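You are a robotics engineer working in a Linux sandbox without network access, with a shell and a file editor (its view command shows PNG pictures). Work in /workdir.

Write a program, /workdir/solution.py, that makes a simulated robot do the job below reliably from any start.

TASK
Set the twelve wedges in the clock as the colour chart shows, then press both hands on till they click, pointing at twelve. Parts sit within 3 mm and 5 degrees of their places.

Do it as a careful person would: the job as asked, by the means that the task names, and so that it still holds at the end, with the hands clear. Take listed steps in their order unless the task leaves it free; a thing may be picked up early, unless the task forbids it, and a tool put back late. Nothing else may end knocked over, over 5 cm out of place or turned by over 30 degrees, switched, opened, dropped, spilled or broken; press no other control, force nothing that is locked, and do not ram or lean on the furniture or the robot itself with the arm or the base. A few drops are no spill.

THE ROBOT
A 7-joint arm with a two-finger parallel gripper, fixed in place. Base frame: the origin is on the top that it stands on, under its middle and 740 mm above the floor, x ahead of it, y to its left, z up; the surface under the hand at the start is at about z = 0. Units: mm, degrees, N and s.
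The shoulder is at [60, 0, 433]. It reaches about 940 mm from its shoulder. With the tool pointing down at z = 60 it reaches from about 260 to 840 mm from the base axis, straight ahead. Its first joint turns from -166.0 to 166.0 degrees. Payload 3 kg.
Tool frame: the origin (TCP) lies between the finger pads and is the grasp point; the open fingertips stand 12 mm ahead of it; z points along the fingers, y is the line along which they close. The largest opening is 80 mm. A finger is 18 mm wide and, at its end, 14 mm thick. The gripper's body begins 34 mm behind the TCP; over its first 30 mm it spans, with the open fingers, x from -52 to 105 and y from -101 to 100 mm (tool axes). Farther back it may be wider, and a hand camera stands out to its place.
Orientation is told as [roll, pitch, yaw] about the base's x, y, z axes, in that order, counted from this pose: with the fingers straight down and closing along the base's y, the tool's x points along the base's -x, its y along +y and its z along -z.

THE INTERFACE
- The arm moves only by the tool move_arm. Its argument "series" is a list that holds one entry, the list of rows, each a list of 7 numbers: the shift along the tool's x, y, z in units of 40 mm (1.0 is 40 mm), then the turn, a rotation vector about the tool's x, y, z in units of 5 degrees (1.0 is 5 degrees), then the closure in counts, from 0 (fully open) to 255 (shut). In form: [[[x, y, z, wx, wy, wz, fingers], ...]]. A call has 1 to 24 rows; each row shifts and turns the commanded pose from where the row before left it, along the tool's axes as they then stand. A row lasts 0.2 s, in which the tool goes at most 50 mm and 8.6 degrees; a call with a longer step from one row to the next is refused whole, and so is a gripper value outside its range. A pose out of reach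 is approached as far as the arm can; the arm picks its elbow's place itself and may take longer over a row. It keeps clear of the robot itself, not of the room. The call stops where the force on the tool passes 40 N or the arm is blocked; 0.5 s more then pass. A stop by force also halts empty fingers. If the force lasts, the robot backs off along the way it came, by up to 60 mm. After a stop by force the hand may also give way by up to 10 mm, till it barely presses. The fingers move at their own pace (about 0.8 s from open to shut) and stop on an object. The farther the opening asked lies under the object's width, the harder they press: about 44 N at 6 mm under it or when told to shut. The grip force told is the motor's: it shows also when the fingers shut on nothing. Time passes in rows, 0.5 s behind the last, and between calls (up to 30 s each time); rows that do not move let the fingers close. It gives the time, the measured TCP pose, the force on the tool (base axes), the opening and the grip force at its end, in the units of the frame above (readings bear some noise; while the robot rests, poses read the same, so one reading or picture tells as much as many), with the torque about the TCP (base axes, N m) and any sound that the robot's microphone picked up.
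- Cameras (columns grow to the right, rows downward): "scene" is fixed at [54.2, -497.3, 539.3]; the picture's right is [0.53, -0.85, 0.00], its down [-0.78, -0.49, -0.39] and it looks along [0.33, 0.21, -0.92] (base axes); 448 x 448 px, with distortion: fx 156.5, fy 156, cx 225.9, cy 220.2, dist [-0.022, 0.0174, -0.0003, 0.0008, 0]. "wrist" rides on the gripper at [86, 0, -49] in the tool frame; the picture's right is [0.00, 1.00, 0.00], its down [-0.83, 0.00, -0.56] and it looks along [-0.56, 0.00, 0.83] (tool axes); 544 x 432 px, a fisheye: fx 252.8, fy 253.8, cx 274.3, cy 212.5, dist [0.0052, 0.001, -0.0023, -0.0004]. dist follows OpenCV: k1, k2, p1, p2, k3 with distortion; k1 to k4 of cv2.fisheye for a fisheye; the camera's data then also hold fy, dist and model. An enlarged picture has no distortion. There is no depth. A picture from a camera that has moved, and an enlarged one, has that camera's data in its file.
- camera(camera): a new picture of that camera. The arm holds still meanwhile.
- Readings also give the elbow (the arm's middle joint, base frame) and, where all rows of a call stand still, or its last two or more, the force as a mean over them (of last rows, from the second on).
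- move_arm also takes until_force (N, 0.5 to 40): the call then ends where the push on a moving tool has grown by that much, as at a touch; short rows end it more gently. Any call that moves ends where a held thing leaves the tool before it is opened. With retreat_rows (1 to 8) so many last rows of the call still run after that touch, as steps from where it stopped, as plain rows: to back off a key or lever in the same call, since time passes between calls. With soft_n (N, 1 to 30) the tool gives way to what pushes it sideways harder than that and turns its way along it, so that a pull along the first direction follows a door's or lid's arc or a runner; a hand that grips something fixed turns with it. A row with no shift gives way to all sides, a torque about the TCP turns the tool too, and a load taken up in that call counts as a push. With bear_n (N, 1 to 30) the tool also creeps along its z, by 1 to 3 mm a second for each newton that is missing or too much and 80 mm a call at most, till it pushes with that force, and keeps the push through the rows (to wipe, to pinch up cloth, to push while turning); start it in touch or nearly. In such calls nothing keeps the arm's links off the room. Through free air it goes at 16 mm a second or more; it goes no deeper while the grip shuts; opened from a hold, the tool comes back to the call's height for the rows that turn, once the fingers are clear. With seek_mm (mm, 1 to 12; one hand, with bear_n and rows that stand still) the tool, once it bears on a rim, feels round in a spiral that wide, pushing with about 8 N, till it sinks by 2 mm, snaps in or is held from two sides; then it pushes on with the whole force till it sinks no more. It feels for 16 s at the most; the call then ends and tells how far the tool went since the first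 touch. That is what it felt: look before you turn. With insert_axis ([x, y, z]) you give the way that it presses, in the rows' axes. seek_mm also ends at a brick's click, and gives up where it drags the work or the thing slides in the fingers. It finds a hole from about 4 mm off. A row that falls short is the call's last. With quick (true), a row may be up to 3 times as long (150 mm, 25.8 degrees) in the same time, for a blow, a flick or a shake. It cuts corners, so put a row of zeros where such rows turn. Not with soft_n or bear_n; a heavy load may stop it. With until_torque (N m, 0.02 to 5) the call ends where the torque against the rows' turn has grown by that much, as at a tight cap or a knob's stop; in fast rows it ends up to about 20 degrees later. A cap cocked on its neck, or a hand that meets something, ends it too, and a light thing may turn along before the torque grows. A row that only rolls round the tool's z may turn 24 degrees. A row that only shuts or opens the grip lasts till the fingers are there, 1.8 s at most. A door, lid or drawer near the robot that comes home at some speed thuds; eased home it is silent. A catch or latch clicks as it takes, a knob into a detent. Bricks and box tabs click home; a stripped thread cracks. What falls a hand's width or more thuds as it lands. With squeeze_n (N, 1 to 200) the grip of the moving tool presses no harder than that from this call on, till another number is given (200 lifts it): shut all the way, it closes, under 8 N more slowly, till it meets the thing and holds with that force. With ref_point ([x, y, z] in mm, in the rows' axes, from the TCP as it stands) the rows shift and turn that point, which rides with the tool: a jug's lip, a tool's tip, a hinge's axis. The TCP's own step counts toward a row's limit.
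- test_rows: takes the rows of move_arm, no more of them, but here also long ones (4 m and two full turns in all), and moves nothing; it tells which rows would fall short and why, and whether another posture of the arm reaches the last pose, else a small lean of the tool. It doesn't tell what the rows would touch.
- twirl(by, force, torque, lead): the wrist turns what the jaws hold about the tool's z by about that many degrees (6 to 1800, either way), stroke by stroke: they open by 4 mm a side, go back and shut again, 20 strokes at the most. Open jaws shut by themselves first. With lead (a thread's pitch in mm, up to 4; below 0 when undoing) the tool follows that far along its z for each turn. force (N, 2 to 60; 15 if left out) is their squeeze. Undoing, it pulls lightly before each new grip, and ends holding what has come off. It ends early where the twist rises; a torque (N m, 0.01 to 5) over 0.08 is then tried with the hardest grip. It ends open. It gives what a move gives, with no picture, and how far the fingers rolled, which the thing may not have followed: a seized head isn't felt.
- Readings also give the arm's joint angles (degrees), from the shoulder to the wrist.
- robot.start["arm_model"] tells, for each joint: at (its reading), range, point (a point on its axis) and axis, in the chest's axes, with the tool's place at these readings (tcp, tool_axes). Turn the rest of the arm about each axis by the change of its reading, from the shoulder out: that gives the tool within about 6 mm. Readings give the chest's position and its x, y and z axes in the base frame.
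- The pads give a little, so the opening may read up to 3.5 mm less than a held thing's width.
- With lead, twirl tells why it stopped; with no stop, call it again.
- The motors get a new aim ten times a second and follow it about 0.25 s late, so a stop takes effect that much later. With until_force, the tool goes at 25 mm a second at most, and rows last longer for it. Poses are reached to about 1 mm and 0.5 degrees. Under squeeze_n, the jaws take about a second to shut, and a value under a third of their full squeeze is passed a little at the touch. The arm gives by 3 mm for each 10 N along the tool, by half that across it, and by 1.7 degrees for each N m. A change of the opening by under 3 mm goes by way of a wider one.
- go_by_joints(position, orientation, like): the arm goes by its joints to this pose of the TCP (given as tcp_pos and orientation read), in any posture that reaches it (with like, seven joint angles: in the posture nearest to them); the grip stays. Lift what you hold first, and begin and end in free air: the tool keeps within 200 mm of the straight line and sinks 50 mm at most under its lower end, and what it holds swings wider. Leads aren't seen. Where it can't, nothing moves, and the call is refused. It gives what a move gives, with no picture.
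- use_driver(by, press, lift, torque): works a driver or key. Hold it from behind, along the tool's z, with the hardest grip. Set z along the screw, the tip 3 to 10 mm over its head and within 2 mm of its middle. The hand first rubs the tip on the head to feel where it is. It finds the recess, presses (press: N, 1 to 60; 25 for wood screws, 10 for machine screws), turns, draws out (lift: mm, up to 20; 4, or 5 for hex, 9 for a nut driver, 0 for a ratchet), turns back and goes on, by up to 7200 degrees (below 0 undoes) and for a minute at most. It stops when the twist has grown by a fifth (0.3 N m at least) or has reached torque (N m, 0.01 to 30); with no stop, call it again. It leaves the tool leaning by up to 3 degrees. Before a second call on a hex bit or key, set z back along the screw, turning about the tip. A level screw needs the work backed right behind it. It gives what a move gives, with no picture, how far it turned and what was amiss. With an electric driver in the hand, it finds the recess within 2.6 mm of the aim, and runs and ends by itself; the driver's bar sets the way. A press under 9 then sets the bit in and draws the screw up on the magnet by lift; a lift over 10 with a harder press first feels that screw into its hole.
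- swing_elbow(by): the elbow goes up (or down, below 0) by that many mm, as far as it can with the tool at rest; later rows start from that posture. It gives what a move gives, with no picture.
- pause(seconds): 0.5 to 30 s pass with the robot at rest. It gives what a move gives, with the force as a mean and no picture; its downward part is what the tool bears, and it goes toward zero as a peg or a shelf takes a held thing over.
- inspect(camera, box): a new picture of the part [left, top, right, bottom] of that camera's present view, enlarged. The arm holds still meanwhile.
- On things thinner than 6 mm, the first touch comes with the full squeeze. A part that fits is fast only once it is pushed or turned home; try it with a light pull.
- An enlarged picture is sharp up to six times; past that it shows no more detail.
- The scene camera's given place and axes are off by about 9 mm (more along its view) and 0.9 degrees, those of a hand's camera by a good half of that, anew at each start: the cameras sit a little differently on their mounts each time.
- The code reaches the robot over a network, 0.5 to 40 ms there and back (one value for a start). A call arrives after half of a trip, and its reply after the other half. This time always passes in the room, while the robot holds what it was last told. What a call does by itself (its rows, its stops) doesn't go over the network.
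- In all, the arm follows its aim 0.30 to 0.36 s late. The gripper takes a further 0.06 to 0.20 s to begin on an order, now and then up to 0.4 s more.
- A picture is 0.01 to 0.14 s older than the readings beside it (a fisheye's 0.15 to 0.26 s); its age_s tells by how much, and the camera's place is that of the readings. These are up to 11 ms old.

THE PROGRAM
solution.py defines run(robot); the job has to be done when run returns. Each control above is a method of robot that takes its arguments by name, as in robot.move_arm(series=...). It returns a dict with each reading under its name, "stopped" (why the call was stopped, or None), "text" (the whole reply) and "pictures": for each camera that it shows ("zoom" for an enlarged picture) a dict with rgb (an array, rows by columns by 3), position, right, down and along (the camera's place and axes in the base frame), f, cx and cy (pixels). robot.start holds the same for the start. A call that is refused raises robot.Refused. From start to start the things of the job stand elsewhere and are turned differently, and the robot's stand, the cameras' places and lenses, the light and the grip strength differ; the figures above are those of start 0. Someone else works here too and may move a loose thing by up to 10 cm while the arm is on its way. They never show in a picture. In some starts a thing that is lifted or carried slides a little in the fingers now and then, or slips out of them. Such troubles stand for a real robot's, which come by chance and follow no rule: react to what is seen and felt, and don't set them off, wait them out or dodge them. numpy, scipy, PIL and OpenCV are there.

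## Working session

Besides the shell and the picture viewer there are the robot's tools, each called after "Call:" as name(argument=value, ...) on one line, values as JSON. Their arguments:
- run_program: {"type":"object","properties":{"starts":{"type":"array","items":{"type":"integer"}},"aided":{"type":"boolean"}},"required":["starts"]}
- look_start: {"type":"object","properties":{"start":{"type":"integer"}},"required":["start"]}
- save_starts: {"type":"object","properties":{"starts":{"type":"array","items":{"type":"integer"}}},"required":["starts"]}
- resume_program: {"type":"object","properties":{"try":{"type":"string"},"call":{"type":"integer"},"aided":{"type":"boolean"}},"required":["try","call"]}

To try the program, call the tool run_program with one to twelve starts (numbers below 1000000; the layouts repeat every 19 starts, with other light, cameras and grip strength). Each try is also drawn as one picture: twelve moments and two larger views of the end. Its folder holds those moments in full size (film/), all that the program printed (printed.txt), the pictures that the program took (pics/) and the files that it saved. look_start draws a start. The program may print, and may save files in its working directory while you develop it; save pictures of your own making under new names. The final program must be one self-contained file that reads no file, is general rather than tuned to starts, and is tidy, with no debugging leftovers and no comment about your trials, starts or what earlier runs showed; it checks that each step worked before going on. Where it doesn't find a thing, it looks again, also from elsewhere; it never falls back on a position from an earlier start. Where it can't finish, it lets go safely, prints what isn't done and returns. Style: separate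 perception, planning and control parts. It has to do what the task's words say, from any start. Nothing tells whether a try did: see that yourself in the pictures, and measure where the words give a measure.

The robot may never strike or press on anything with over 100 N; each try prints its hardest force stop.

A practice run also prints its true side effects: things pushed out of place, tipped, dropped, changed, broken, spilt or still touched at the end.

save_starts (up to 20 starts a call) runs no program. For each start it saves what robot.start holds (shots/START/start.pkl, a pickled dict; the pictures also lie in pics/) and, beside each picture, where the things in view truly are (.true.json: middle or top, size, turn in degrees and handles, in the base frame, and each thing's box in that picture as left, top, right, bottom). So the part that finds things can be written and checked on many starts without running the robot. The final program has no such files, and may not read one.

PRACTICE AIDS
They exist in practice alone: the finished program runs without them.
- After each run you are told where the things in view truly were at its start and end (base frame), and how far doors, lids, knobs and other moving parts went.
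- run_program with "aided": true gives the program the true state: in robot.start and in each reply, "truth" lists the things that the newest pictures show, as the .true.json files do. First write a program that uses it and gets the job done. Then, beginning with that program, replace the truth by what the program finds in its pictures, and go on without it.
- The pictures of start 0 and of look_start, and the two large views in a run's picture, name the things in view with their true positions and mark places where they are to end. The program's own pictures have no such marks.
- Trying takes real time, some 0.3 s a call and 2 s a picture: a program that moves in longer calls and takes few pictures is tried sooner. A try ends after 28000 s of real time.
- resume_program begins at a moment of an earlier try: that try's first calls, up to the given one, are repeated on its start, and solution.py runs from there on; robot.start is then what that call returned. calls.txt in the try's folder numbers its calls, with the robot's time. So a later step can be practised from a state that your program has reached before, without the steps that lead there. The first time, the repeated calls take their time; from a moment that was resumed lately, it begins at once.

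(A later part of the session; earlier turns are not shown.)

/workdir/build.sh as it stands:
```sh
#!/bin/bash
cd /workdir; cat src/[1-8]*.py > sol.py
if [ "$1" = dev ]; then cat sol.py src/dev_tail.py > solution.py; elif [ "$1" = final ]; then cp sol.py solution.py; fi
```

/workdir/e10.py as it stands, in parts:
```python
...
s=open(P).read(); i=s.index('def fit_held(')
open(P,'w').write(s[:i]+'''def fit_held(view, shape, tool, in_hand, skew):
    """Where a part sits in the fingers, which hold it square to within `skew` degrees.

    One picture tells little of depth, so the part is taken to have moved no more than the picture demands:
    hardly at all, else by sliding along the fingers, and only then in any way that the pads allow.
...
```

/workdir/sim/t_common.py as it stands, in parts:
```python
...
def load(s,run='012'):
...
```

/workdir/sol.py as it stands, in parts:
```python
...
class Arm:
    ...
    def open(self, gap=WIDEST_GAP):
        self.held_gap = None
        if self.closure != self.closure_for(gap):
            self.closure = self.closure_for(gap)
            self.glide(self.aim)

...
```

```bash
cd /workdir && cat src/40_control.py
```

```text
# ======================================================================================
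# Control
# ======================================================================================

PART_NAMES = [f"wedge {hour}" for hour in HOURS] + [HOUR_HAND.name, MINUTE_HAND.name]

# How high over its seat a part is when it begins to enter the pocket or to go over the post.
ENTRY_HEIGHTS = {WEDGE: DIAL_FACE - POCKET_FLOOR, HOUR_HAND: SLEEVE_TOP - NUT_TOP, MINUTE_HAND: PIN_TOP - SLEEVE_TOP}

CLICK, POP = "click", "pop"

# The way on which a part feels for its opening: across the fingers' closing line and along it.
SWEEP = np.array([(0, 0), (0.6, 0), (1.2, 0)]
                 + [(way * x, y) for way, y in ((-1, 0), (1, 0.6), (-1, -0.6), (1, -1.2), (-1, 1.2))
                    for x in np.arange(-1.8, 2.5, 0.6)])


class Stuck(Exception):
    """A step could not be carried out."""


class Slipped(Exception):
    """The held part has left the fingers."""


def latch_sounds(text):
    """The sounds of a hand clicking on or coming off that a reply tells of, in their order."""
    heard = " ".join(re.findall(r"^heard:(.*)", text, re.MULTILINE))
    return [POP if word == "pop" else CLICK for word in re.findall(r"snap|click|pop", heard)]


class Arm:
    """Moves the arm and the fingers, takes pictures, and keeps the latest readings."""

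    def __init__(self, robot, camera):
        self.robot, self.camera = robot, camera
        self.lens = robot.start["pictures"]["wrist"]
        self.held_gap, self.last_sound, self.verdicts = None, None, {}
        self.note(robot.start)
        self.aim, self.closure = self.tool, self.closure_for(self.gap)

    def note(self, reply):
        axes = Rotation.from_euler("xyz", reply["orientation"], degrees=True).as_matrix() @ DOWN
        self.tool, self.gap = frame(axes, reply["tcp_pos"]), reply["finger_gap"]
        self.posture = np.array(reply["joint angles"])
        self.last_sound = [self.last_sound, *latch_sounds(reply["text"])][-1]
        if self.held_gap is not None and self.gap < self.held_gap / 2:
            self.held_gap, self.aim = None, self.tool
            raise Slipped()

    @staticmethod
    def closure_for(gap):
        return int(np.clip(round(255 * (1 - gap / WIDEST_GAP)), 0, 255))

    def row_from(self, start, end):
        twist = twist_of(inverse(start) @ end)
        return [*(twist[:3] / 40).tolist(), *(np.degrees(twist[3:]) / 5).tolist(), self.closure]

    def rows_through(self, poses, stride):
        rows, last = [], self.aim
        for pose in poses:
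            twist = twist_of(inverse(last) @ pose)
            count = int(max(np.linalg.norm(twist[:3]) / stride, np.degrees(np.linalg.norm(twist[3:])) / min(stride, 6))) + 1
            steps = [blend(last, pose, i / count) for i in range(count + 1)]
            rows += map(self.row_from, steps, steps[1:])
            last = pose
        return rows

    def glide(self, *poses, stride=25.0, touch=None):
        """Moves in straight lines through the poses. Returns whether it got there without being stopped."""
        rows, options = self.rows_through(poses, stride), {} if touch is None else {"until_force": touch}
        for first in range(0, len(rows), 24):
            reply = self.robot.move_arm(series=[rows[first:first + 24]], **options)
            self.note(reply)
            if reply["stopped"] or "out of reach" in reply["text"]:
                self.aim = self.tool
                return False
        self.aim = poses[-1]
        return True

    def steer(self, *poses, **options):
        """Like glide, but makes up for the offset that is now read between the tool and its aim."""
        offset = inverse(self.tool) @ self.aim
        return self.glide(*(pose @ offset for pose in poses), **options)

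    def bear(self, force, shift=np.zeros(3), rows=3, **options):
        """Pushes straight down with that force while it shifts sideways."""
        into_tool = self.tool[:3, :3].T
        row = [*(into_tool @ shift / 40 / rows).tolist(), 0, 0, 0, self.closure]
        self.note(self.robot.move_arm(series=[[row] * rows], bear_n=force, insert_axis=(into_tool @ -Z).tolist(), **options))
        self.aim = self.tool

    def can_glide(self, *poses):
        return "fall short" not in self.robot.test_rows(series=[self.rows_through(poses, 25.0)[:24]])["text"]

    def can_reach(self, tool):
        """Whether the arm has a posture for that pose in which it keeps clear of the robot itself."""
        key = tool.round(2).tobytes()
        if key not in self.verdicts:
            reply = self.robot.test_rows(series=[[self.row_from(self.aim, tool)]])
            self.verdicts[key] = "no clear posture" not in reply["text"]
        return self.verdicts[key]

    def swing(self, tool, posture):
        """Goes to the pose by the joints. Returns whether it got there, or None if the robot refused."""
        orientation = Rotation.from_matrix(tool[:3, :3] @ DOWN).as_euler("xyz", degrees=True).tolist()
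        try:
            reply = self.robot.go_by_joints(position=tool[:3, 3].tolist(), orientation=orientation, like=posture.tolist())
        except self.robot.Refused:
            return None
        self.note(reply)
        arrived = not reply["stopped"] and np.linalg.norm(self.tool[:3, 3] - tool[:3, 3]) < 8
        self.aim = tool if arrived else self.tool
        return arrived

    def open(self, gap=WIDEST_GAP):
        self.held_gap = None
        if self.closure != self.closure_for(gap):
            self.closure = self.closure_for(gap)
            self.glide(self.aim)

    def shut(self, width):
        """Shuts the fingers. Returns whether they hold something of about that width."""
        self.closure = 255
        self.glide(self.aim)
        self.held_gap = self.gap if -5.5 < self.gap - width < 3.5 else None
        return self.held_gap is not None

    def look(self, half=None, lower=0):
        """A wrist picture from rest: the whole view, or so many pixels round a point below its middle, enlarged."""
        self.note(self.robot.pause(seconds=0.8))
        if half is None:
            picture = self.robot.camera(camera="wrist")["pictures"]["wrist"]
        else:
            x, y, half = int(self.lens["cx"]), int(self.lens["cy"]) + lower, int(half)
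            picture = self.robot.inspect(camera="wrist", box=[x - half, y - half, x + half, y + half])["pictures"]["zoom"]
        return View(picture, self.camera, robot_screens(self.tool, self.gap))

    def look_at(self, target, radius):
        distance = np.linalg.norm(apply(self.tool, LENS) - target)
        return self.look(half=min(self.lens["f"] * np.arctan(radius / distance), 150))

    def look_at_fingers(self):
        return self.look(half=125, lower=45)


class Job:
    """The job's steps: map the table, find the parts, fit them one by one, and check the result."""
    ROUNDS_PER_PART = 10

    def __init__(self, robot):
        self.camera = Camera()
        self.arm = Arm(robot, self.camera)
        self.scene = Scene()
        self.planner = Planner(Kinematics(robot.start), self.scene, self.arm.can_reach)
        self.chart_colours, self.overviews = None, []
        self.held, self.grip, self.in_hand = None, None, None
        self.rounds = Counter()

    # ---- Getting about

    def clouds(self):
        return hand_clouds(self.arm.gap, self.held and self.held.shape, self.in_hand)

    def travel(self, tool):
        """Goes to the pose by a clear path. Returns whether it got there."""
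        for _ in range(3):
            if self.follow_path(tool):
                return True
            if not self.back_off():
                break
        self.planner.failures += [tool] * 2
        return False

    def follow_path(self, tool):
        """Goes leg by leg, and plans anew where the arm has taken another posture than it was asked to."""
        for _ in range(3):
            stations = self.planner.path(self.arm.posture, tool, self.clouds())
            if stations is None:
                return False
            for pose, posture in stations:
                if not self.go_leg(pose, posture):
                    return False
                if pose is tool:
                    return True
                if np.abs(self.arm.posture - posture).max() > 20:
                    break
        return False

    def go_leg(self, tool, posture, halvings=3):
        """A leg that the robot refuses is halved, and a short rest of it is gone in a straight line."""
        arm = self.arm
        arrived = arm.swing(tool, posture)
        if arrived is not None:
            return arrived
        if is_near(arm.tool, tool, 70, 20):
            return arm.can_glide(tool) and arm.glide(tool, stride=10, touch=8)
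        middle = (arm.posture + posture) / 2
        return (halvings > 0 and self.go_leg(self.planner.kinematics.tool_at(middle), middle, halvings - 1)
                and self.go_leg(tool, posture, halvings - 1))

    def back_off(self):
        """Draws the hand a little way into freer air. Returns whether it moved."""
        arm = self.arm
        return any(arm.can_glide(goal) and arm.glide(goal, touch=8)
                   for goal in self.planner.ways_out(arm.posture, arm.tool, self.clouds()))

    # ---- Looking

    def views_of(self, target, radius, distance, wishes):
        tools = self.planner.views_of(target, distance, wishes, self.clouds())
        tools.sort(key=lambda tool: self.planner.postures([tool])[0][0, 6])
        if tools and self.arm.posture[6] > self.planner.postures(tools)[0][:, 6].mean():
            tools.reverse()
        return [self.arm.look_at(target, radius) for tool in tools if self.travel(tool)]

    def overview(self, bearings, lean=8):
        """Whole pictures from high above the table, at these bearings round the robot."""
        views = []
        for bearing in sorted(bearings, reverse=bool(self.arm.posture[0] > np.mean(bearings))):
            above = turn(Z, bearing) @ (350 * X) + self.planner.kinematics.shoulder * [1, 1, 0] + 480 * Z
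            if self.travel(frame(turn(Z, bearing) @ turn(Y, lean) @ DOWN, above)):
                views.append(self.arm.look())
        return views

    def map_table(self):
        """Finds the table, the chart and the dial, tunes the camera on the dial and reads the chart."""
        scene, views = self.scene, []
        x, y, z = self.arm.tool[:3, 3]
        inward = min(1, 390 / np.hypot(x, y))
        in_free_air = frame(self.arm.tool[:3, :3], (x * inward, y * inward, max(z + 25, 340)))
        self.arm.glide(shifted(self.arm.tool, 25 * Z), in_free_air)
        for bearings in ((-90, -45, 0, 45, 90), (-112, -68, -22, 22, 68, 112)):
            views += self.overview(bearings)
            balance_on_table(views, self.camera)
            scene.table = find_table(views)
            scene.chart = None if scene.table is None else find_chart(views, scene.table, 0.3)
            scene.dial = None if scene.chart is None else find_dial(views, scene.chart_solids())
            if scene.dial is not None:
                break
        else:
            raise Stuck("the chart and the dial were not both found")
        self.tune_camera()
        scene.table = find_table(views)
        self.study_chart(views)
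        return self.map_things(views)

    def study_chart(self, views):
        """Measures the chart and reads its colours: in these pictures, or else in new ones from before it."""
        scene = self.scene
        x, y, _ = scene.chart[:3, 3] - self.planner.kinematics.shoulder
        for bearings in ((), (-15, 15), (-35, 0, 35)):
            views = self.overview(np.degrees(np.arctan2(y, x)) + bearings, lean=0) if bearings else views
            chart = find_chart(views, scene.table, 0.65) if views else None
            if chart is not None:
                scene.chart, self.chart_colours = chart, read_chart(views, chart)
            if self.chart_colours is not None:
                return
        raise Stuck("the chart could not be read")

    def tune_camera(self):
        scene, views = self.scene, []
        middle = apply(scene.dial, DIAL_FACE * Z)
        for turned in (0, 30):
            views += self.views_of(middle, 160, 400, [(turned, 0)])
            views += self.views_of(middle, 150, 240, [(turned - 80, 34), (turned, 34), (turned + 80, 34)])
            rough = find_dial(views, scene.chart_solids(), around=middle)
            fit = calibrate_on_dial(views, self.camera, scene.dial if rough is None else rough)
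            if fit.score > 0.75 and len(views) > 2:
                scene.dial = turned_to_twelve(views, fit.pose)
                return
            self.camera.mount, self.camera.lens = np.eye(4), np.zeros(3)
        raise Stuck("the dial could not be measured")

    def map_things(self, views):
        """Maps the boards and the clutter, and returns the spots where parts may lie."""
        scene, self.overviews = self.scene, views
        screens = scene.chart_solids() + scene.dial_solids()
        scene.boards = find_boards(views, scene.table, screens)
        scene.clutter, spots = find_clutter_and_spots(views, scene.table, screens)
        return spots

    def examine(self, target, radius=160, turned=0):
        """Looks at a place from three sides, and brings all that is known about it up to date."""
        scene = self.scene
        views = self.views_of(np.r_[target[:2], 20], radius, 300, [(turned - 70, 32), (turned + 70, 32), (turned, 0)])
        if len(views) < 2:
            return
        if not self.follow_dial(views):
            self.find_dial_again()
        earlier = scene.loose + scene.fitted
        for part in earlier:
            if shown_twice(views, part.shape, part.pose, scene.large_solids()):
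                self.measure_again(part, views)
        sure = [part for part in scene.loose if part.score >= SURE]
        doubtful = [part for part in scene.loose if part.score < SURE]
        scene.loose = sure + find_parts(views, scene.dial, scene.large_solids(), sure + scene.fitted, doubtful)
        for part in scene.loose + scene.fitted:
            if part.shape is WEDGE:
                if part not in earlier:
                    scene.guess_top(part, earlier)
                pictures = views + (self.overviews if part.colour_costs is None else [])
                weigh_colours(pictures, part, scene.screens_for(part), self.chart_colours)
        self.sort_out()

    def measure_again(self, part, views):
        """Sharpens a part's pose, or forgets the part if the pictures show that it is not there."""
        scene, screens = self.scene, self.scene.screens_for(part)
        fit = fit_resting(views, part.shape, part.pose, scene.dial, screens)
        if part in scene.fitted:
            seated = fit_seated(views, part.shape, scene.seat(part), screens)
            fit = seated if seated.score > max(fit.score - 0.12, 0.65) else fit
        if fit.count > 25 and fit.score > 0.65:
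            part.pose, part.score = fit.pose, max(fit.score, SURE if part.score >= SURE else 0)
< truncated lines 316-363 >
...turned=0):
        """Examines the spots that no known part accounts for, a group at a time, until all parts are found."""
        checked = []
        while not self.all_found(SURE):
            known = [part.middle[:2] for part in self.scene.loose + self.scene.fitted]
            spots = [spot for spot in spots if all(np.linalg.norm(spot[:2] - other) > 32 for other in known)]
            if not spots:
                doubtful = [part.middle for part in self.scene.loose
                            if part.score < SURE and all(np.linalg.norm(part.middle - place) > 40 for place in checked)]
                if not doubtful:
                    return
                checked.append(doubtful[0])
                self.examine(doubtful[0], 110, turned - 25)
                continue
            group = [spots[0]]
            for spot in sorted(spots[1:], key=lambda spot: np.linalg.norm(spot - spots[0])):
                if cv2.minEnclosingCircle(np.float32(group + [spot])[:, :2].copy())[1] < 100:
                    group.append(spot)
            middle, radius = cv2.minEnclosingCircle(np.float32(group)[:, :2].copy())
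            self.examine(np.array(middle), max(radius + 60, 110), turned)
            spots = [spot for spot in spots if not any(spot is member for member in group)]

    def search(self):
        """Looks again at the doubtful parts, and all over the table for those that are not known."""
        self.visit([])
        for turned, bearings in ((35, (-90, -45, 0, 45, 90)), (-35, (-112, -68, -22, 22, 68, 112))):
            if self.all_found():
                return
            views = self.overview(bearings, lean=12)
            chart = find_chart(views, self.scene.table, 0.65)
            self.scene.chart = self.scene.chart if chart is None else chart
            if not self.follow_dial(views):
                self.find_dial_again()
            on_dial = [apply(self.scene.dial, 14 * Z + offset) for offset in (60 * X, -60 * X)]
            self.visit(self.map_things(views) + on_dial + list(UNDER_PLATE), turned)

    def look_for_lost(self, place):
        self.examine(place, 190)
        if not self.all_found():
            self.examine(place, 260, turned=35)
        self.search()

    # ---- Handling

    def still_there(self, part):
        """Checks from just above a part that it lies where it was seen, and sharpens its pose."""
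        view, scene = self.arm.look_at_fingers(), self.scene
        fit = fit_resting([view], part.shape, part.pose, scene.dial, scene.screens_for(part), play=0.7)
        if fit.count < 10:
            return True
        if fit.score > 0.55:
            part.pose = fit.pose
        return fit.score > 0.55

    def grasp(self, part, pick):
        """Shuts the fingers on the part. Returns whether they hold it; if not, its place has been looked at again."""
        arm = self.arm
        arm.open(max(pick.opening, arm.gap))
        if not self.travel(pick.before):
            return False
        if self.still_there(part):
            tool = pick.grip.tool_on(part)
            arm.open(pick.opening)
            arm.glide(shifted(tool, pick.before[:3, 3] - pick.tool[:3, 3]), tool, stride=5, touch=5)
            if np.linalg.norm(arm.tool[:3, 3] - tool[:3, 3]) < 2.5 and arm.shut(pick.grip.width):
                return True
            self.planner.failures.append(pick.before)
            arm.open(pick.opening)
            arm.glide(pick.before, stride=12)
        arm.open()
        self.look_for_lost(part.middle)
        return False

    def pick_up(self, part, pick):
        """Takes the part and lifts it. Returns whether it is in the fingers."""
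        arm = self.arm
        if not self.grasp(part, pick):
            return False
        self.held, self.grip, self.in_hand = part, pick.grip, pose_in_fingers(part, pick.grip, arm.tool)
        self.scene.forget(part)
        self.scene.pressed_on.discard(part.shape)
        arm.glide(shifted(arm.aim, 0.2 * pick.lift), shifted(arm.aim, pick.lift), stride=12)
        return True

    def haul(self, post, haul):
        """Slides the dial along by its post, gently, and measures where it has got to."""
        arm, scene, pick = self.arm, self.scene, haul.pick
        if not self.grasp(post, pick):
            return
        start = arm.tool
        arm.glide(shifted(arm.aim, haul.shift), stride=3, touch=15)
        arm.open(pick.opening)
        scene.move_dial(shifted(scene.dial, (arm.tool - start)[:3, 3] * [1, 1, 0]))
        arm.glide(shifted(arm.aim, (pick.before - pick.tool)[:3, 3]), stride=10)
        arm.open()
        self.look_for_lost(scene.dial[:3, 3])

    def drag(self, part, drag):
        """Draws the part along under a fingertip, and looks where it has got to."""
        arm, skim = self.arm, self.planner.SKIM * Z
        arm.open()
        if not self.travel(drag.before):
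            return
        if not arm.can_glide(drag.tool, shifted(drag.tool, -skim)):
            self.planner.failures += [drag.before] * 2
            return
        if self.still_there(part):
            self.planner.failures.append(drag.before)
            arm.glide(drag.tool, shifted(drag.tool, -2 * skim), stride=3, touch=3)
            if is_near(arm.tool, shifted(drag.tool, -skim), 4, 5):
                arm.bear(3)
                for shift in np.diff(np.linspace(0 * Z, drag.shift, 2 + int(np.linalg.norm(drag.shift) / 50)), axis=0):
                    arm.bear(3, shift, rows=20)
            raised = shifted(arm.tool, skim)
            arm.glide(raised, shifted(raised, (drag.before - drag.tool)[:3, 3]), stride=10)
        self.look_for_lost(part.middle)

    def measure_held(self, view):
        fit = fit_held(view, self.held.shape, self.arm.tool, self.in_hand, self.grip.skew)
        if fit.score > 0.5:
            self.in_hand = fit.pose
        return fit.score > 0.5

    def let_go(self, put):
        """Opens the fingers and draws them straight up."""
        part, self.held = self.held, None
        part.pose = self.arm.tool @ self.in_hand
        self.arm.open(put.opening)
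        self.arm.glide(shifted(self.arm.aim, 8 * Z), shifted(self.arm.aim, self.planner.HOVER * Z), stride=8)
        return part

    def lay_down(self):
        """Lays the held part on a free spot and looks how it has come to lie."""
        arm = self.arm
        self.measure_held(arm.look_at_fingers())
        for _ in range(4):
            put = self.planner.plan_laying(self.held, self.in_hand, arm.gap + 0.7, arm.tool[:3, 3])
            if put and self.travel(put.above):
                break
        else:
            raise Stuck(f"no place was found to lay the {self.held.name} down")
        arm.glide(shifted(put.tool, -4 * Z), stride=4, touch=3)
        part = self.let_go(put)
        part.pose = upright_form(part.shape, settled_on(part.shape, part.pose))
        self.scene.loose.append(part)
        self.look_for_lost(part.middle)

    def plan_seating(self):
        return self.planner.put_at(self.held, self.scene.seat(self.held), self.in_hand, self.arm.gap + 0.7, leeway=1.2)

    def height_over(self, put):
        return self.arm.tool[2, 3] - put.tool[2, 3]

    def lower_into(self, put, entry):
        """Comes down in stages, each set right by the readings: till it touches, or a hand is close to its click."""
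        arm, end = self.arm, -3 if self.held.shape is WEDGE else 4
        for height in (entry + 7, entry + 2):
            midway = (self.height_over(put) + height) / 2
            if not arm.steer(shifted(put.tool, midway * Z), shifted(put.tool, height * Z), stride=4, touch=4):
                return
        arm.steer(shifted(put.tool, (entry + 1.2) * Z), shifted(put.tool, end * Z), stride=1.5, touch=4)

    def feel_for_opening(self, put):
        """Slides the held part about its place under a light push until it sinks. Returns whether it did."""
        arm = self.arm
        arm.bear(2)
        along = arm.tool[:3, 1] * [1, 1, 0]
        axes, rim = np.array([np.cross(along, Z), along]), arm.tool[2, 3]
        lowest = rim
        for step in np.diff(np.r_[[axes @ (arm.tool - put.tool)[:3, 3]], SWEEP], axis=0):
            arm.bear(2, step @ axes)
            while arm.tool[2, 3] < lowest - 0.5:
                lowest = arm.tool[2, 3]
                arm.bear(3.5, rows=5, soft_n=1)
                if arm.tool[2, 3] < rim - 2.5:
                    return True
        return False

    def seat_held(self):
        """Fits the held part to the dial; where that fails, lays it down."""
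        misses = 0
        for _ in range(6):
            put = self.plan_seating()
            if put is None or misses == 2:
                break
            if not (self.is_over(put) or self.travel(put.above)):
                break
            view = self.arm.look_at_fingers()
            if not self.measure_held(view):
                break
            if not self.follow_dial([view]):
                self.find_dial_again()
                continue
            put = self.plan_seating()
            if put is not None and self.is_over(put):
                if self.insert(put):
                    return self.check_seated(self.let_go(put))
                misses += 1
        self.lay_down()

    def insert(self, put):
        """Lowers the held part into its place. Returns whether it is home; if not, it has been raised again."""
        entry, self.arm.last_sound = ENTRY_HEIGHTS[self.held.shape], None
        self.lower_into(put, entry)
        early = self.height_over(put) - entry
        if early < -2.5 and self.settle(put):
            return True
        if -5 < early < 4 and self.feel_for_opening(put) and self.settle(put):
            return True
        self.arm.glide(shifted(self.arm.tool, (self.planner.HOVER - self.height_over(put)) * Z), stride=10)
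        if -4 < early < 6:
            self.correct_depth(early)
        return False

    def correct_depth(self, early):
        """A touch that came early means that the held part is lower than it looked, along the line of sight."""
        sight = unit(apply(self.in_hand, self.held.shape.middle) - LENS)
        self.in_hand = shifted(self.in_hand, sight * early / max(-self.arm.tool[2, :3] @ sight, 0.5))

    def is_over(self, put):
        return is_near(put.above, self.arm.tool, 12, 12)

    def settle(self, put):
        """Pushes a part that has entered the rest of the way. Returns whether it is home."""
        if self.held.shape is WEDGE:
            if self.height_over(put) > 0.7:
                self.arm.bear(4, rows=8, soft_n=1)
            return self.height_over(put) < 2.5
        for force in (6, 10, 15, 22):
            if self.arm.last_sound != CLICK and -3 < self.height_over(put) < (10 if force < 12 else 5):
                self.arm.bear(force, rows=8)
        self.arm.bear(4, rows=5)  # a light push keeps the hand from being drawn off as the fingers open
        return self.arm.last_sound == CLICK or -3 < self.height_over(put) < 1.2

    def check_seated(self, part):
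        """Looks from above whether the part just let go sits in its place. A hand that is loose or askew is taken again."""
        scene = self.scene
        scene.loose.append(part)
        view = self.arm.look_at_fingers()
        self.follow_dial([view])
        fit = fit_seated([view], part.shape, scene.seat(part), scene.screens_for(part))
        part.pose = fit.pose
        is_straight = scene.misfit(part)[1] < 3 or self.rounds[part.name] > self.ROUNDS_PER_PART / 2
        if part.shape is not WEDGE and self.arm.last_sound != POP and is_straight:
            scene.pressed_on.add(part.shape)
        scene.enter(part)
        if fit.score < 0.6 or part not in scene.fitted:
            self.look_for_lost(part.middle)

    # ---- The job

    def fit_all(self, shape):
        """Fits the loose parts of one kind, as far as that can be done. A part that gives trouble waits its turn."""
        while True:
            parts = [part for part in self.scene.loose
                     if part.shape is shape and self.rounds[part.name] < self.ROUNDS_PER_PART]
            parts.sort(key=lambda part: (self.rounds[part.name] // 4, -self.planner.urgency(part), part.hour))
            step = self.planner.next_step(parts)
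            if step is None:
                return
            part = step.part
            self.rounds[(step.for_sake_of or part).name] += 1
            try:
                if isinstance(step.move, Drag):
                    self.drag(part, step.move)
                elif isinstance(step.move, Haul):
                    self.haul(part, step.move)
                elif self.pick_up(part, step.move):
                    self.seat_held() if step.to_seat else self.lay_down()
            except Slipped:
                print(f"The {part.name} slipped out of the fingers.")
                self.held, place = None, self.arm.tool[:3, 3]
                self.back_off()
                self.arm.open()
                self.look_for_lost(place)

    def is_done(self, shape):
        return sum(part.shape is shape for part in self.scene.fitted) == (12 if shape is WEDGE else 1)

    def fit_and_check(self, *shapes):
        """Fits these kinds in their order, each only once the one before is done, and then looks the dial over."""
        for _ in range(4):
            self.search()
            for shape in shapes:
                self.fit_all(shape)
                if not self.is_done(shape):
                    break
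            self.arm.open()
            self.examine(self.scene.dial[:3, 3], 150)
            if all(map(self.is_done, shapes)):
                return True
        return False

    def work(self):
        self.visit(self.map_table())
        if self.fit_and_check(WEDGE):
            self.fit_and_check(WEDGE, HOUR_HAND, MINUTE_HAND)

    def finish(self):
        """Lets go of anything still held where it cannot fall, and takes the hand clear."""
        arm = self.arm
        if arm.held_gap is not None:
            arm.glide(shifted(arm.tool, -arm.tool[2, 3] * Z), stride=5, touch=3)
            self.held = None
            arm.open(arm.gap + 8)
        if arm.tool[2, 3] < 150:
            self.back_off()
        arm.open()

    def report(self):
        fitted = {part.name: self.scene.misfit(part) for part in self.scene.fitted}
        astray = [name for name in PART_NAMES if name not in fitted]
        if astray:
            print(f"Not done: {', '.join(astray)} not in place.")
        else:
            distance, degrees = np.max(list(fitted.values()), axis=0)
            print(f"Done: all parts sit within {distance:.1f} mm and {degrees:.1f} degrees of their places, "
                  "both hands pressed on.")


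def run(robot):
    job = Job(robot)
    try:
        job.work()
    except (Stuck, robot.Refused) as reason:
        print(f"Stopped early: {reason}.")
    with contextlib.suppress(Slipped, robot.Refused):
        job.finish()
    job.report()
```

```bash
cd /workdir && cat t_resume.py; cat src/dev_tail.py; cat devtools.py; grep -n "" runs/035_start99/calls.txt | sed -n 160,200p
```

```text
"""python t_resume.py [script.py] RUN:n .. -> dev.json"""
from t_common import *
import sys,json
a=sys.argv[1:]; cfg={'resume':[]}
if a[0].endswith('.py'): cfg['script']=a.pop(0)
for x in a:
    run,n=x.split(':'); L=rec(run); k=int(n)
    while 'clock' not in L[k][2]: k-=1
    cfg['resume'].append([run,int(n),L[k][2]['clock']])
json.dump(cfg,open('dev.json','w')); print(cfg)


# ---------------- development harness ----------------
import sys; sys.path.insert(0, '/workdir')
import devtools
run = devtools.wrap(globals())
"""Dev only: records every call to rec.pkl and traces the Job's steps into trace.txt."""
import pickle,time,traceback,functools,os,json,numpy as np
class Halt(Exception): pass
class Rec:
    def __init__(s,robot,log):
        s._r=robot; s.Refused=robot.Refused; s.start=robot.start; s._f=open('rec.pkl','wb'); pickle.dump(('start',{},robot.start),s._f); s._log=log; s.n=0; s.clock=0
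    def __getattr__(s,name):
        def call(**k):
            s.n+=1
            try: r=getattr(s._r,name)(**k)
            except s.Refused as e:
                pickle.dump((name,k,('refused',str(e))),s._f); s._log(f'!REFUSED {name} {e}'); raise
            pickle.dump((name,k,r),s._f); s._f.flush(); s.clock=r.get('clock',s.clock)
            h=[l for l in r['text'].split('\n') if l.startswith('heard') or 'out of reach' in l or 'fall short' in l]
            if (r.get('stopped') or h) and not (name=='test_rows' and len(k['series'][0])==1 and 'no clear' not in r['text']): s._log(f"  ~{name} {(r.get('stopped') or '').replace('the force on the tool changed by as much as was asked; the commanded pose now lies on the row','touch')[:70].split(chr(39))[0]} {str(h)[:200] if h else ''} {r.get('tcp_pos')} F{r.get('contact_force')}")
            return r
        return call
def instrument(G,log):
    np.set_printoptions(suppress=True,linewidth=250)
    def f(v):
        if isinstance(v,G['Part']): return v.name
        if isinstance(v,G['Fit']): return f'Fit({v.score:.2f},{v.count:.0f})'
        if isinstance(v,G['Pick']): return f"Pick(w{v.grip.width:.0f} open{v.opening:.0f} lean{G['lean_of'](v.tool):.0f} at{v.tool[:3,3].round()})"
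        if isinstance(v,G['Drag']): return f"Drag(lean{G['lean_of'](v.tool):.0f} at{v.tool[:3,3].round()} by{v.shift.round()})"
        if isinstance(v,G['Haul']): return f"Haul({f(v.pick)} by{v.shift.round()})"
        if isinstance(v,G['Put']): return f"Put(lean{G['lean_of'](v.tool):.0f})"
        if isinstance(v,G['Shape']): return v.name
        if isinstance(v,np.ndarray): return str((v[:3,3] if v.shape==(4,4) else v).round(1))
        if isinstance(v,(tuple,list)): return '['+','.join(f(x) for x in v[:6])+']'
        if isinstance(v,G['View']): return 'V'
        return str(round(v,2) if isinstance(v,float) else v)[:30]
    def tr(owner,name,post=None,pre=True):
        fn=owner[name] if isinstance(owner,dict) else getattr(owner,name)
        @functools.wraps(fn)
        def w(*a,**k):
            args=' '.join(f(x) for x in (a if isinstance(owner,dict) else a[1:]))
            if pre: log(f'>{name} {args}')
            r=fn(*a,**k); t=post(r,*a) if post else f(r)
            if t not in(None,'None'): log(f'  <{name} {t}')
            return r
        if isinstance(owner,dict): owner[name]=w
        else: setattr(owner,name,w)
    J=G['Job']; tw=lambda T:(lambda t:np.r_[t[:3],np.degrees(t[3:])].round(2))(G['twist_of'](T))
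    for n in ('haul','drag','examine','look_for_lost','lay_down','find_dial_again','back_off','pick_up','search'): tr(J,n)
    tr(J,'travel',lambda r,*a:None if r else 'FAILED '+f(a[1]),False)
    tr(G['Planner'],'next_step',lambda r,*a:r and f'{r.part.name} seat={r.to_seat} cost {r.cost:.0f}',False); tr(J,'still_there',lambda r,*a:None if r else 'NO',False)
    tr(J,'tune_camera',lambda r,j:f'{tw(j.camera.mount)} {(j.camera.lens*1000).round(1)} dial {f(j.scene.dial)} {np.degrees(np.arctan2(j.scene.dial[1,0],j.scene.dial[0,0])):.1f}',False)
    tr(G,'fit_held',lambda r,v,s,t,ih,sc:f'{f(r)} d{np.r_[(r.pose-ih)[:3,3].round(2),tw(r.pose@G["inverse"](ih))[3:]]}',False)
    tr(G,'fit_dial',lambda r,v,d,*a:f'{f(r)} d{tw(G["inverse"](d)@r.pose)[[0,1,2,5]]}',False)
    tr(G,'find_parts',lambda r,*a:' '.join(f'{p.shape.name[:3]}{p.middle.round()}t{G["angle_between"](p.pose[:3,2],G["Z"]):.0f}s{p.score:.2f}' for p in r),False)
    tr(J,'lower_into',lambda r,j,put,e:f'err{(j.arm.tool@j.in_hand-put.tool@j.in_hand)[:3,3].round(2)} rot{tw(G["inverse"](put.tool)@j.arm.tool)[3:]} lean{G["lean_of"](put.tool):.0f}',False)
    tr(J,'settle',lambda r,j,put:f'{r} h{j.height_over(put):.1f}',False)
    tr(J,'check_seated',lambda r,j,p:f'{p.name} fitted={p in j.scene.fitted} {tw(G["inverse"](j.scene.seat(p))@p.pose)}',False)
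    fr=G['fit_resting']
    def fit_resting(views,shape,pose,*a,**k):
        r=fr(views,shape,pose,*a,**k)
        if len(views)==1: log(f'  <fit_resting {f(r)} d{tw(G["inverse"](pose)@r.pose)} z{r.pose[2,3]:.1f}')
        return r
    G['fit_resting']=fit_resting
    tr(J,'feel_for_opening'); tr(J,'correct_depth')
    tr(J,'sort_out',lambda r,j:f'loose {len(j.scene.loose)} fitted {len(j.scene.fitted)}',False)
    tr(G['Arm'],'shut',lambda r,a,w:f'{r} gap {a.gap} for {w:.1f}',False)
def dump(j,start,path):
    s=j.scene
    def pk(p): return dict(shape=p.shape.name,pose=p.pose,score=p.score,colour_costs=p.colour_costs,hour=p.hour,on_dial=p.on_dial)
    pickle.dump(dict(table=s.table,chart=s.chart,dial=s.dial,boards=[b.corners for b in s.boards],clutter=[b.corners for b in s.clutter],loose=[pk(p) for p in s.loose],fitted=[pk(p) for p in s.fitted],
      held=j.held and pk(j.held),in_hand=j.in_hand,posture=j.arm.posture,gap=j.arm.gap,start={k:v for k,v in start.items() if k!='pictures'},chart_colours=j.chart_colours),open(path,'wb'))
def prepare_resume(G,rec,cfg,log):
    name,n=min(cfg['resume'],key=lambda c:abs(c[2]-rec.start['clock']))[:2]; first=pickle.load(open(f'/workdir/runs/{name}/rec.pkl','rb'))[2]
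    d=[s for s in pickle.load(open(f'/workdir/v/hover_{name}.pkl','rb')) if s['n']<=n][-1]
    r=rec.pause(seconds=0.5); rec.start=dict(first,**{k:v for k,v in r.items() if k!='pictures'})
    def work(j):
        shapes={s.name:s for s in (G['WEDGE'],G['HOUR_HAND'],G['MINUTE_HAND'])}; s=j.scene
        mk=lambda p:G['Part'](**dict(p,shape=shapes[p['shape']]))
        s.table,s.chart,s.dial=d['table'],d['chart'],d['dial']; s.boards=[G['Solid'](c) for c in d['boards']]; s.clutter=[G['Solid'](c) for c in d['clutter']]
        s.loose=[mk(p) for p in d['loose']]; s.fitted=[mk(p) for p in d['fitted']]; s.pressed_on={p.shape for p in s.fitted if not p.hour}; j.chart_colours=d['chart_colours']; j.camera.mount,j.camera.lens,j.camera.balance=d['cam']
        if cfg.get('script'): exec(open('/workdir/'+cfg['script']).read(),dict(G,j=j,robot=rec,log=log))
        else: old(j)
    old=G['Job'].work; G['Job'].work=work
    if not cfg.get('script'): G['Job'].map_table=lambda j:[]
def wrap(G):
    run=G['run']
    def dev_run(robot):
        t0=time.time(); out=open('trace.txt','w'); rec=None
        def log(s): out.write(f'{rec.n if rec else 0:4d} {rec.clock if rec else 0:5.0f} {time.time()-t0:5.0f} {s}\n'); out.flush()
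        rec=Rec(robot,log); instrument(G,log)
        cfg=json.load(open('/workdir/dev.json')) if os.path.exists('/workdir/dev.json') else {}
        fac=G['Job'].fit_and_check
        def fit_and_check(j,*a):
            if not os.path.exists('survey.pkl'): dump(j,robot.start,'survey.pkl')
            if not cfg.get('survey_only'): return fac(j,*a)
        G['Job'].fit_and_check=fit_and_check
        if cfg.get('max_parts'):
            ns=G['Planner'].next_step; cnt=[0]
            def next_step(j,p):
                cnt[0]+=1
                if cnt[0]>cfg['max_parts']: raise G['Stuck']('dev limit')
                return ns(j,p)
            G['Planner'].next_step=next_step
        if cfg.get('resume'): prepare_resume(G,rec,cfg,log)
        try: run(rec)
        except Exception: log(traceback.format_exc()); print(traceback.format_exc()[-500:])
        log('end'); print(f'calls {rec.n} sim {rec.clock:.0f} real {time.time()-t0:.0f} cpu {time.process_time():.0f}')
    return dev_run
160:160 326.8 s go_by_joints
161:161 329.6 s move_arm
162:162 330.6 s move_arm
163:163 332.3 s move_arm
164:164 335.3 s go_by_joints
165:165 336.7 s pause
166:166 336.7 s inspect
167:167 340.5 s go_by_joints
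168:168 341.8 s pause
169:169 341.8 s inspect
170:170 343.9 s go_by_joints
171:171 345.3 s pause
172:172 345.3 s inspect
173:173 349.3 s go_by_joints
174:174 350.9 s go_by_joints
175:175 352.2 s pause
176:176 352.3 s inspect
177:177 354.7 s go_by_joints
178:178 356.0 s pause
179:179 356.1 s inspect
180:180 360.4 s go_by_joints
181:181 361.7 s pause
182:182 361.8 s inspect
183:183 366.6 s go_by_joints
184:184 370.4 s go_by_joints
185:185 371.7 s pause
186:186 371.7 s inspect
187:187 375.0 s go_by_joints
188:188 376.4 s pause
189:189 376.4 s inspect
190:190 378.5 s go_by_joints
191:191 379.9 s pause
192:192 379.9 s inspect
193:193 387.1 s test_rows
194:194 387.1 s test_rows
195:195 388.3 s move_arm
196:196 394.6 s go_by_joints
197:197 396.0 s pause
198:198 396.0 s inspect
199:199 399.1 s move_arm
200:200 400.4 s move_arm
```

```bash
cd /workdir && python t_resume.py 035_start99:192 036_start99:214 && ./build.sh dev && python tv.py 035_start99 120 200 | head -50; python -c "
import pickle
for r in ('035_start99','036_start99'):
    print([s['n'] for s in pickle.load(open(f'v/hover_{r}.pkl','rb'))])"
```

```text
{'resume': [['035_start99', 192, 379.9], ['036_start99', 214, 371.7]]}
[139, 151, 160, 162, 197, 206, 213, 215, 220, 228, 241, 243, 247, 255, 258, 260, 267, 276, 282, 284, 290, 299, 303, 305, 310, 318, 322, 324, 328, 340, 343, 345, 349, 357, 364, 366, 370, 378, 392, 394, 398, 407, 411, 413, 415, 425, 425, 434, 434, 443, 443, 452]
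[162, 176, 184, 186, 193, 303, 312, 318, 320, 324, 332, 336, 338, 343, 352, 355, 357, 362, 373, 380, 382, 390, 398, 416, 418, 422, 430, 434, 436, 440, 448, 451, 453, 457, 465, 472, 474, 478, 486, 489, 491, 496, 505, 513, 515, 517, 527, 606, 615, 694, 703, 782, 791]Traceback (most recent call last):
  File "/workdir/tv.py", line 26, in <module>
    if t.startswith('<find_parts'): t='<found '+' '.join(re.findall(r'(\w{3})\[[^\]]*\]t\d+s0(\.\d+)',t).__iter__().__class__ and [x+y for x,y in re.findall(r'(\w{3})\[[^\]]*\]t\d+s0(\.\d+)',t)]); out[-1]+=' '+t; continue
                                                                                                                                                                                                     ~~~^^^^
IndexError: list index out of range
```

Call:
resume_program(try="035_start99", call=192, aided=true)

```text
start 99: the program ran to its end; ended at 1152 s after 482 calls; force stops 0; side effects: none; picture: runs/038_start99/film.png
truly, at the start (base frame, mm): clock dial middle [292.0, 276.0, 25.0], turned -80.0 degrees; yellow wedge middle [243.0, 3.0, 19.0], turned -85.0 degrees; orange wedge middle [230.0, 508.0, 19.0], turned -86.0 degrees; red wedge middle [353.0, -84.0, 19.0], turned 8.0 degrees; pink wedge middle [346.0, 578.0, 19.0], turned 171.0 degrees; purple wedge middle [246.0, 674.0, 19.0], turned 87.0 degrees; blue wedge middle [376.0, 65.0, 19.0], turned 123.0 degrees; teal wedge middle [323.0, 481.0, 19.0], turned -18.0 degrees; green wedge middle [196.0, 65.0, 17.0], turned -62.0 degrees; brown wedge middle [231.0, 576.0, 19.0], turned -98.0 degrees; black wedge middle [327.0, -11.0, 19.0], turned -56.0 degrees; grey wedge middle [415.0, 621.0, 19.0], turned -20.0 degrees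; white wedge middle [344.0, -156.0, 11.0], turned 105.0 degrees; hour hand middle [444.0, 540.0, 13.0], turned 90.0 degrees; minute hand middle [589.0, 7.0, 7.0], turned 151.0 degrees; colour chart middle [590.0, 503.0, 133.0], turned -88.0 degrees
truly, at the end (base frame, mm): clock dial middle [212.0, 310.0, 25.0], turned -79.0 degrees; yellow wedge middle [293.0, 326.0, 31.0], turned -79.0 degrees; orange wedge middle [290.0, 277.0, 31.0], turned -109.0 degrees; red wedge middle [262.0, 238.0, 31.0], turned -139.0 degrees; pink wedge middle [219.0, 217.0, 31.0], turned -169.0 degrees; purple wedge middle [171.0, 220.0, 31.0], turned 161.0 degrees; blue wedge middle [131.0, 247.0, 31.0], turned 131.0 degrees; teal wedge middle [110.0, 290.0, 31.0], turned 101.0 degrees; green wedge middle [114.0, 339.0, 31.0], turned 71.0 degrees; brown wedge middle [141.0, 379.0, 31.0], turned 41.0 degrees; black wedge middle [184.0, 400.0, 31.0], turned 11.0 degrees; grey wedge middle [233.0, 396.0, 31.0], turned -19.0 degrees; white wedge middle [272.0, 370.0, 31.0], turned -49.0 degrees; hour hand middle [215.0, 311.0, 35.0], turned -79.0 degrees; minute hand middle [222.0, 312.0, 49.0], turned -79.0 degrees; wedge board middle [328.0, 4.0, 4.0], turned -89.0 degrees
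Done: all parts sit within 0.7 mm and 0.8 degrees of their places, both hands pressed on.
calls 482 sim 1152 real 820 cpu 77
```

```bash
cd /workdir && grep -n -B3 -A14 ">haul" runs/038_start99/trace.txt | cut -c1-260 | head -70
```

```text
17-  54   470    80   <find_parts wed[504. 121.  11.]t0s0.93
18-  54   470    80   <sort_out loose 14 fitted 0
19-  55   470    85   <next_step dial seat=False cost 0
20:  55   470    85 >haul dial Haul(Pick(w8 open28 lean0 at[190. 293.  43.]) by[10. 17.  0.])
21-  58   478    89   <fit_resting Fit(0.76,46) d[ 1.06  1.03  0.   -0.    0.    0.88] z0.0
22-  61   484    92   <shut True gap 8.0 for 8.0
23-  65   490    99 >look_for_lost [200.7 310.3  -0. ]
24-  65   490    99 >examine [200.7 310.3  -0. ] 190
25-  74   504   113   <fit_dial Fit(0.97,1338) d[ 1.21 -0.53 -0.    0.87]
26-  74   504   113   <find_parts 
27-  74   504   113   <sort_out loose 14 fitted 0
28-  74   504   113 >search 
29-  74   504   121   <next_step wedge 5 seat=False cost 12
30-  74   504   121 >pick_up wedge 5 Pick(w44 open64 lean15 at[503. 124.  22.])
31-  77   517   129   <fit_resting Fit(0.94,46) d[ 0.1   0.53 -0.    0.    0.    0.28] z11.0
32-  80   523   132   <shut True gap 43.1 for 43.7
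33-  81   525   134   <pick_up True
34-  81   525   134 >lay_down 
```

Call:
resume_program(try="036_start99", call=214, aided=true)

```text
start 99: the program ran to its end; ended at 931 s after 338 calls; force stops 0; side effects: none; picture: runs/039_start99/film.png
truly, at the start (base frame, mm): clock dial middle [292.0, 276.0, 25.0], turned -80.0 degrees; yellow wedge middle [243.0, 3.0, 19.0], turned -85.0 degrees; orange wedge middle [230.0, 508.0, 19.0], turned -86.0 degrees; red wedge middle [353.0, -84.0, 19.0], turned 8.0 degrees; pink wedge middle [346.0, 578.0, 19.0], turned 171.0 degrees; purple wedge middle [246.0, 674.0, 19.0], turned 87.0 degrees; blue wedge middle [376.0, 65.0, 19.0], turned 123.0 degrees; teal wedge middle [323.0, 481.0, 19.0], turned -18.0 degrees; green wedge middle [196.0, 65.0, 17.0], turned -62.0 degrees; brown wedge middle [231.0, 576.0, 19.0], turned -98.0 degrees; black wedge middle [327.0, -11.0, 19.0], turned -56.0 degrees; grey wedge middle [415.0, 621.0, 19.0], turned -20.0 degrees; white wedge middle [344.0, -156.0, 11.0], turned 105.0 degrees; hour hand middle [444.0, 540.0, 13.0], turned 90.0 degrees; minute hand middle [589.0, 7.0, 7.0], turned 151.0 degrees; colour chart middle [590.0, 503.0, 133.0], turned -88.0 degrees
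truly, at the end (base frame, mm): clock dial middle [292.0, 275.0, 25.0], turned -80.0 degrees; yellow wedge middle [374.0, 289.0, 31.0], turned -80.0 degrees; orange wedge middle [370.0, 241.0, 31.0], turned -110.0 degrees; red wedge middle [343.0, 202.0, 31.0], turned -139.0 degrees; pink wedge middle [299.0, 181.0, 31.0], turned -170.0 degrees; purple wedge middle [251.0, 186.0, 31.0], turned 160.0 degrees; blue wedge middle [212.0, 213.0, 31.0], turned 130.0 degrees; teal wedge middle [191.0, 256.0, 31.0], turned 101.0 degrees; green wedge middle [195.0, 304.0, 31.0], turned 70.0 degrees; brown wedge middle [223.0, 344.0, 31.0], turned 41.0 degrees; black wedge middle [266.0, 364.0, 31.0], turned 10.0 degrees; grey wedge middle [314.0, 360.0, 31.0], turned -20.0 degrees; white wedge middle [354.0, 333.0, 31.0], turned -50.0 degrees; hour hand middle [296.0, 275.0, 35.0], turned -79.0 degrees; minute hand middle [303.0, 276.0, 49.0], turned -80.0 degrees; wedge board middle [316.0, 575.0, 4.0], turned -91.0 degrees
Done: all parts sit within 0.7 mm and 0.7 degrees of their places, both hands pressed on.
calls 338 sim 931 real 826 cpu 50
```

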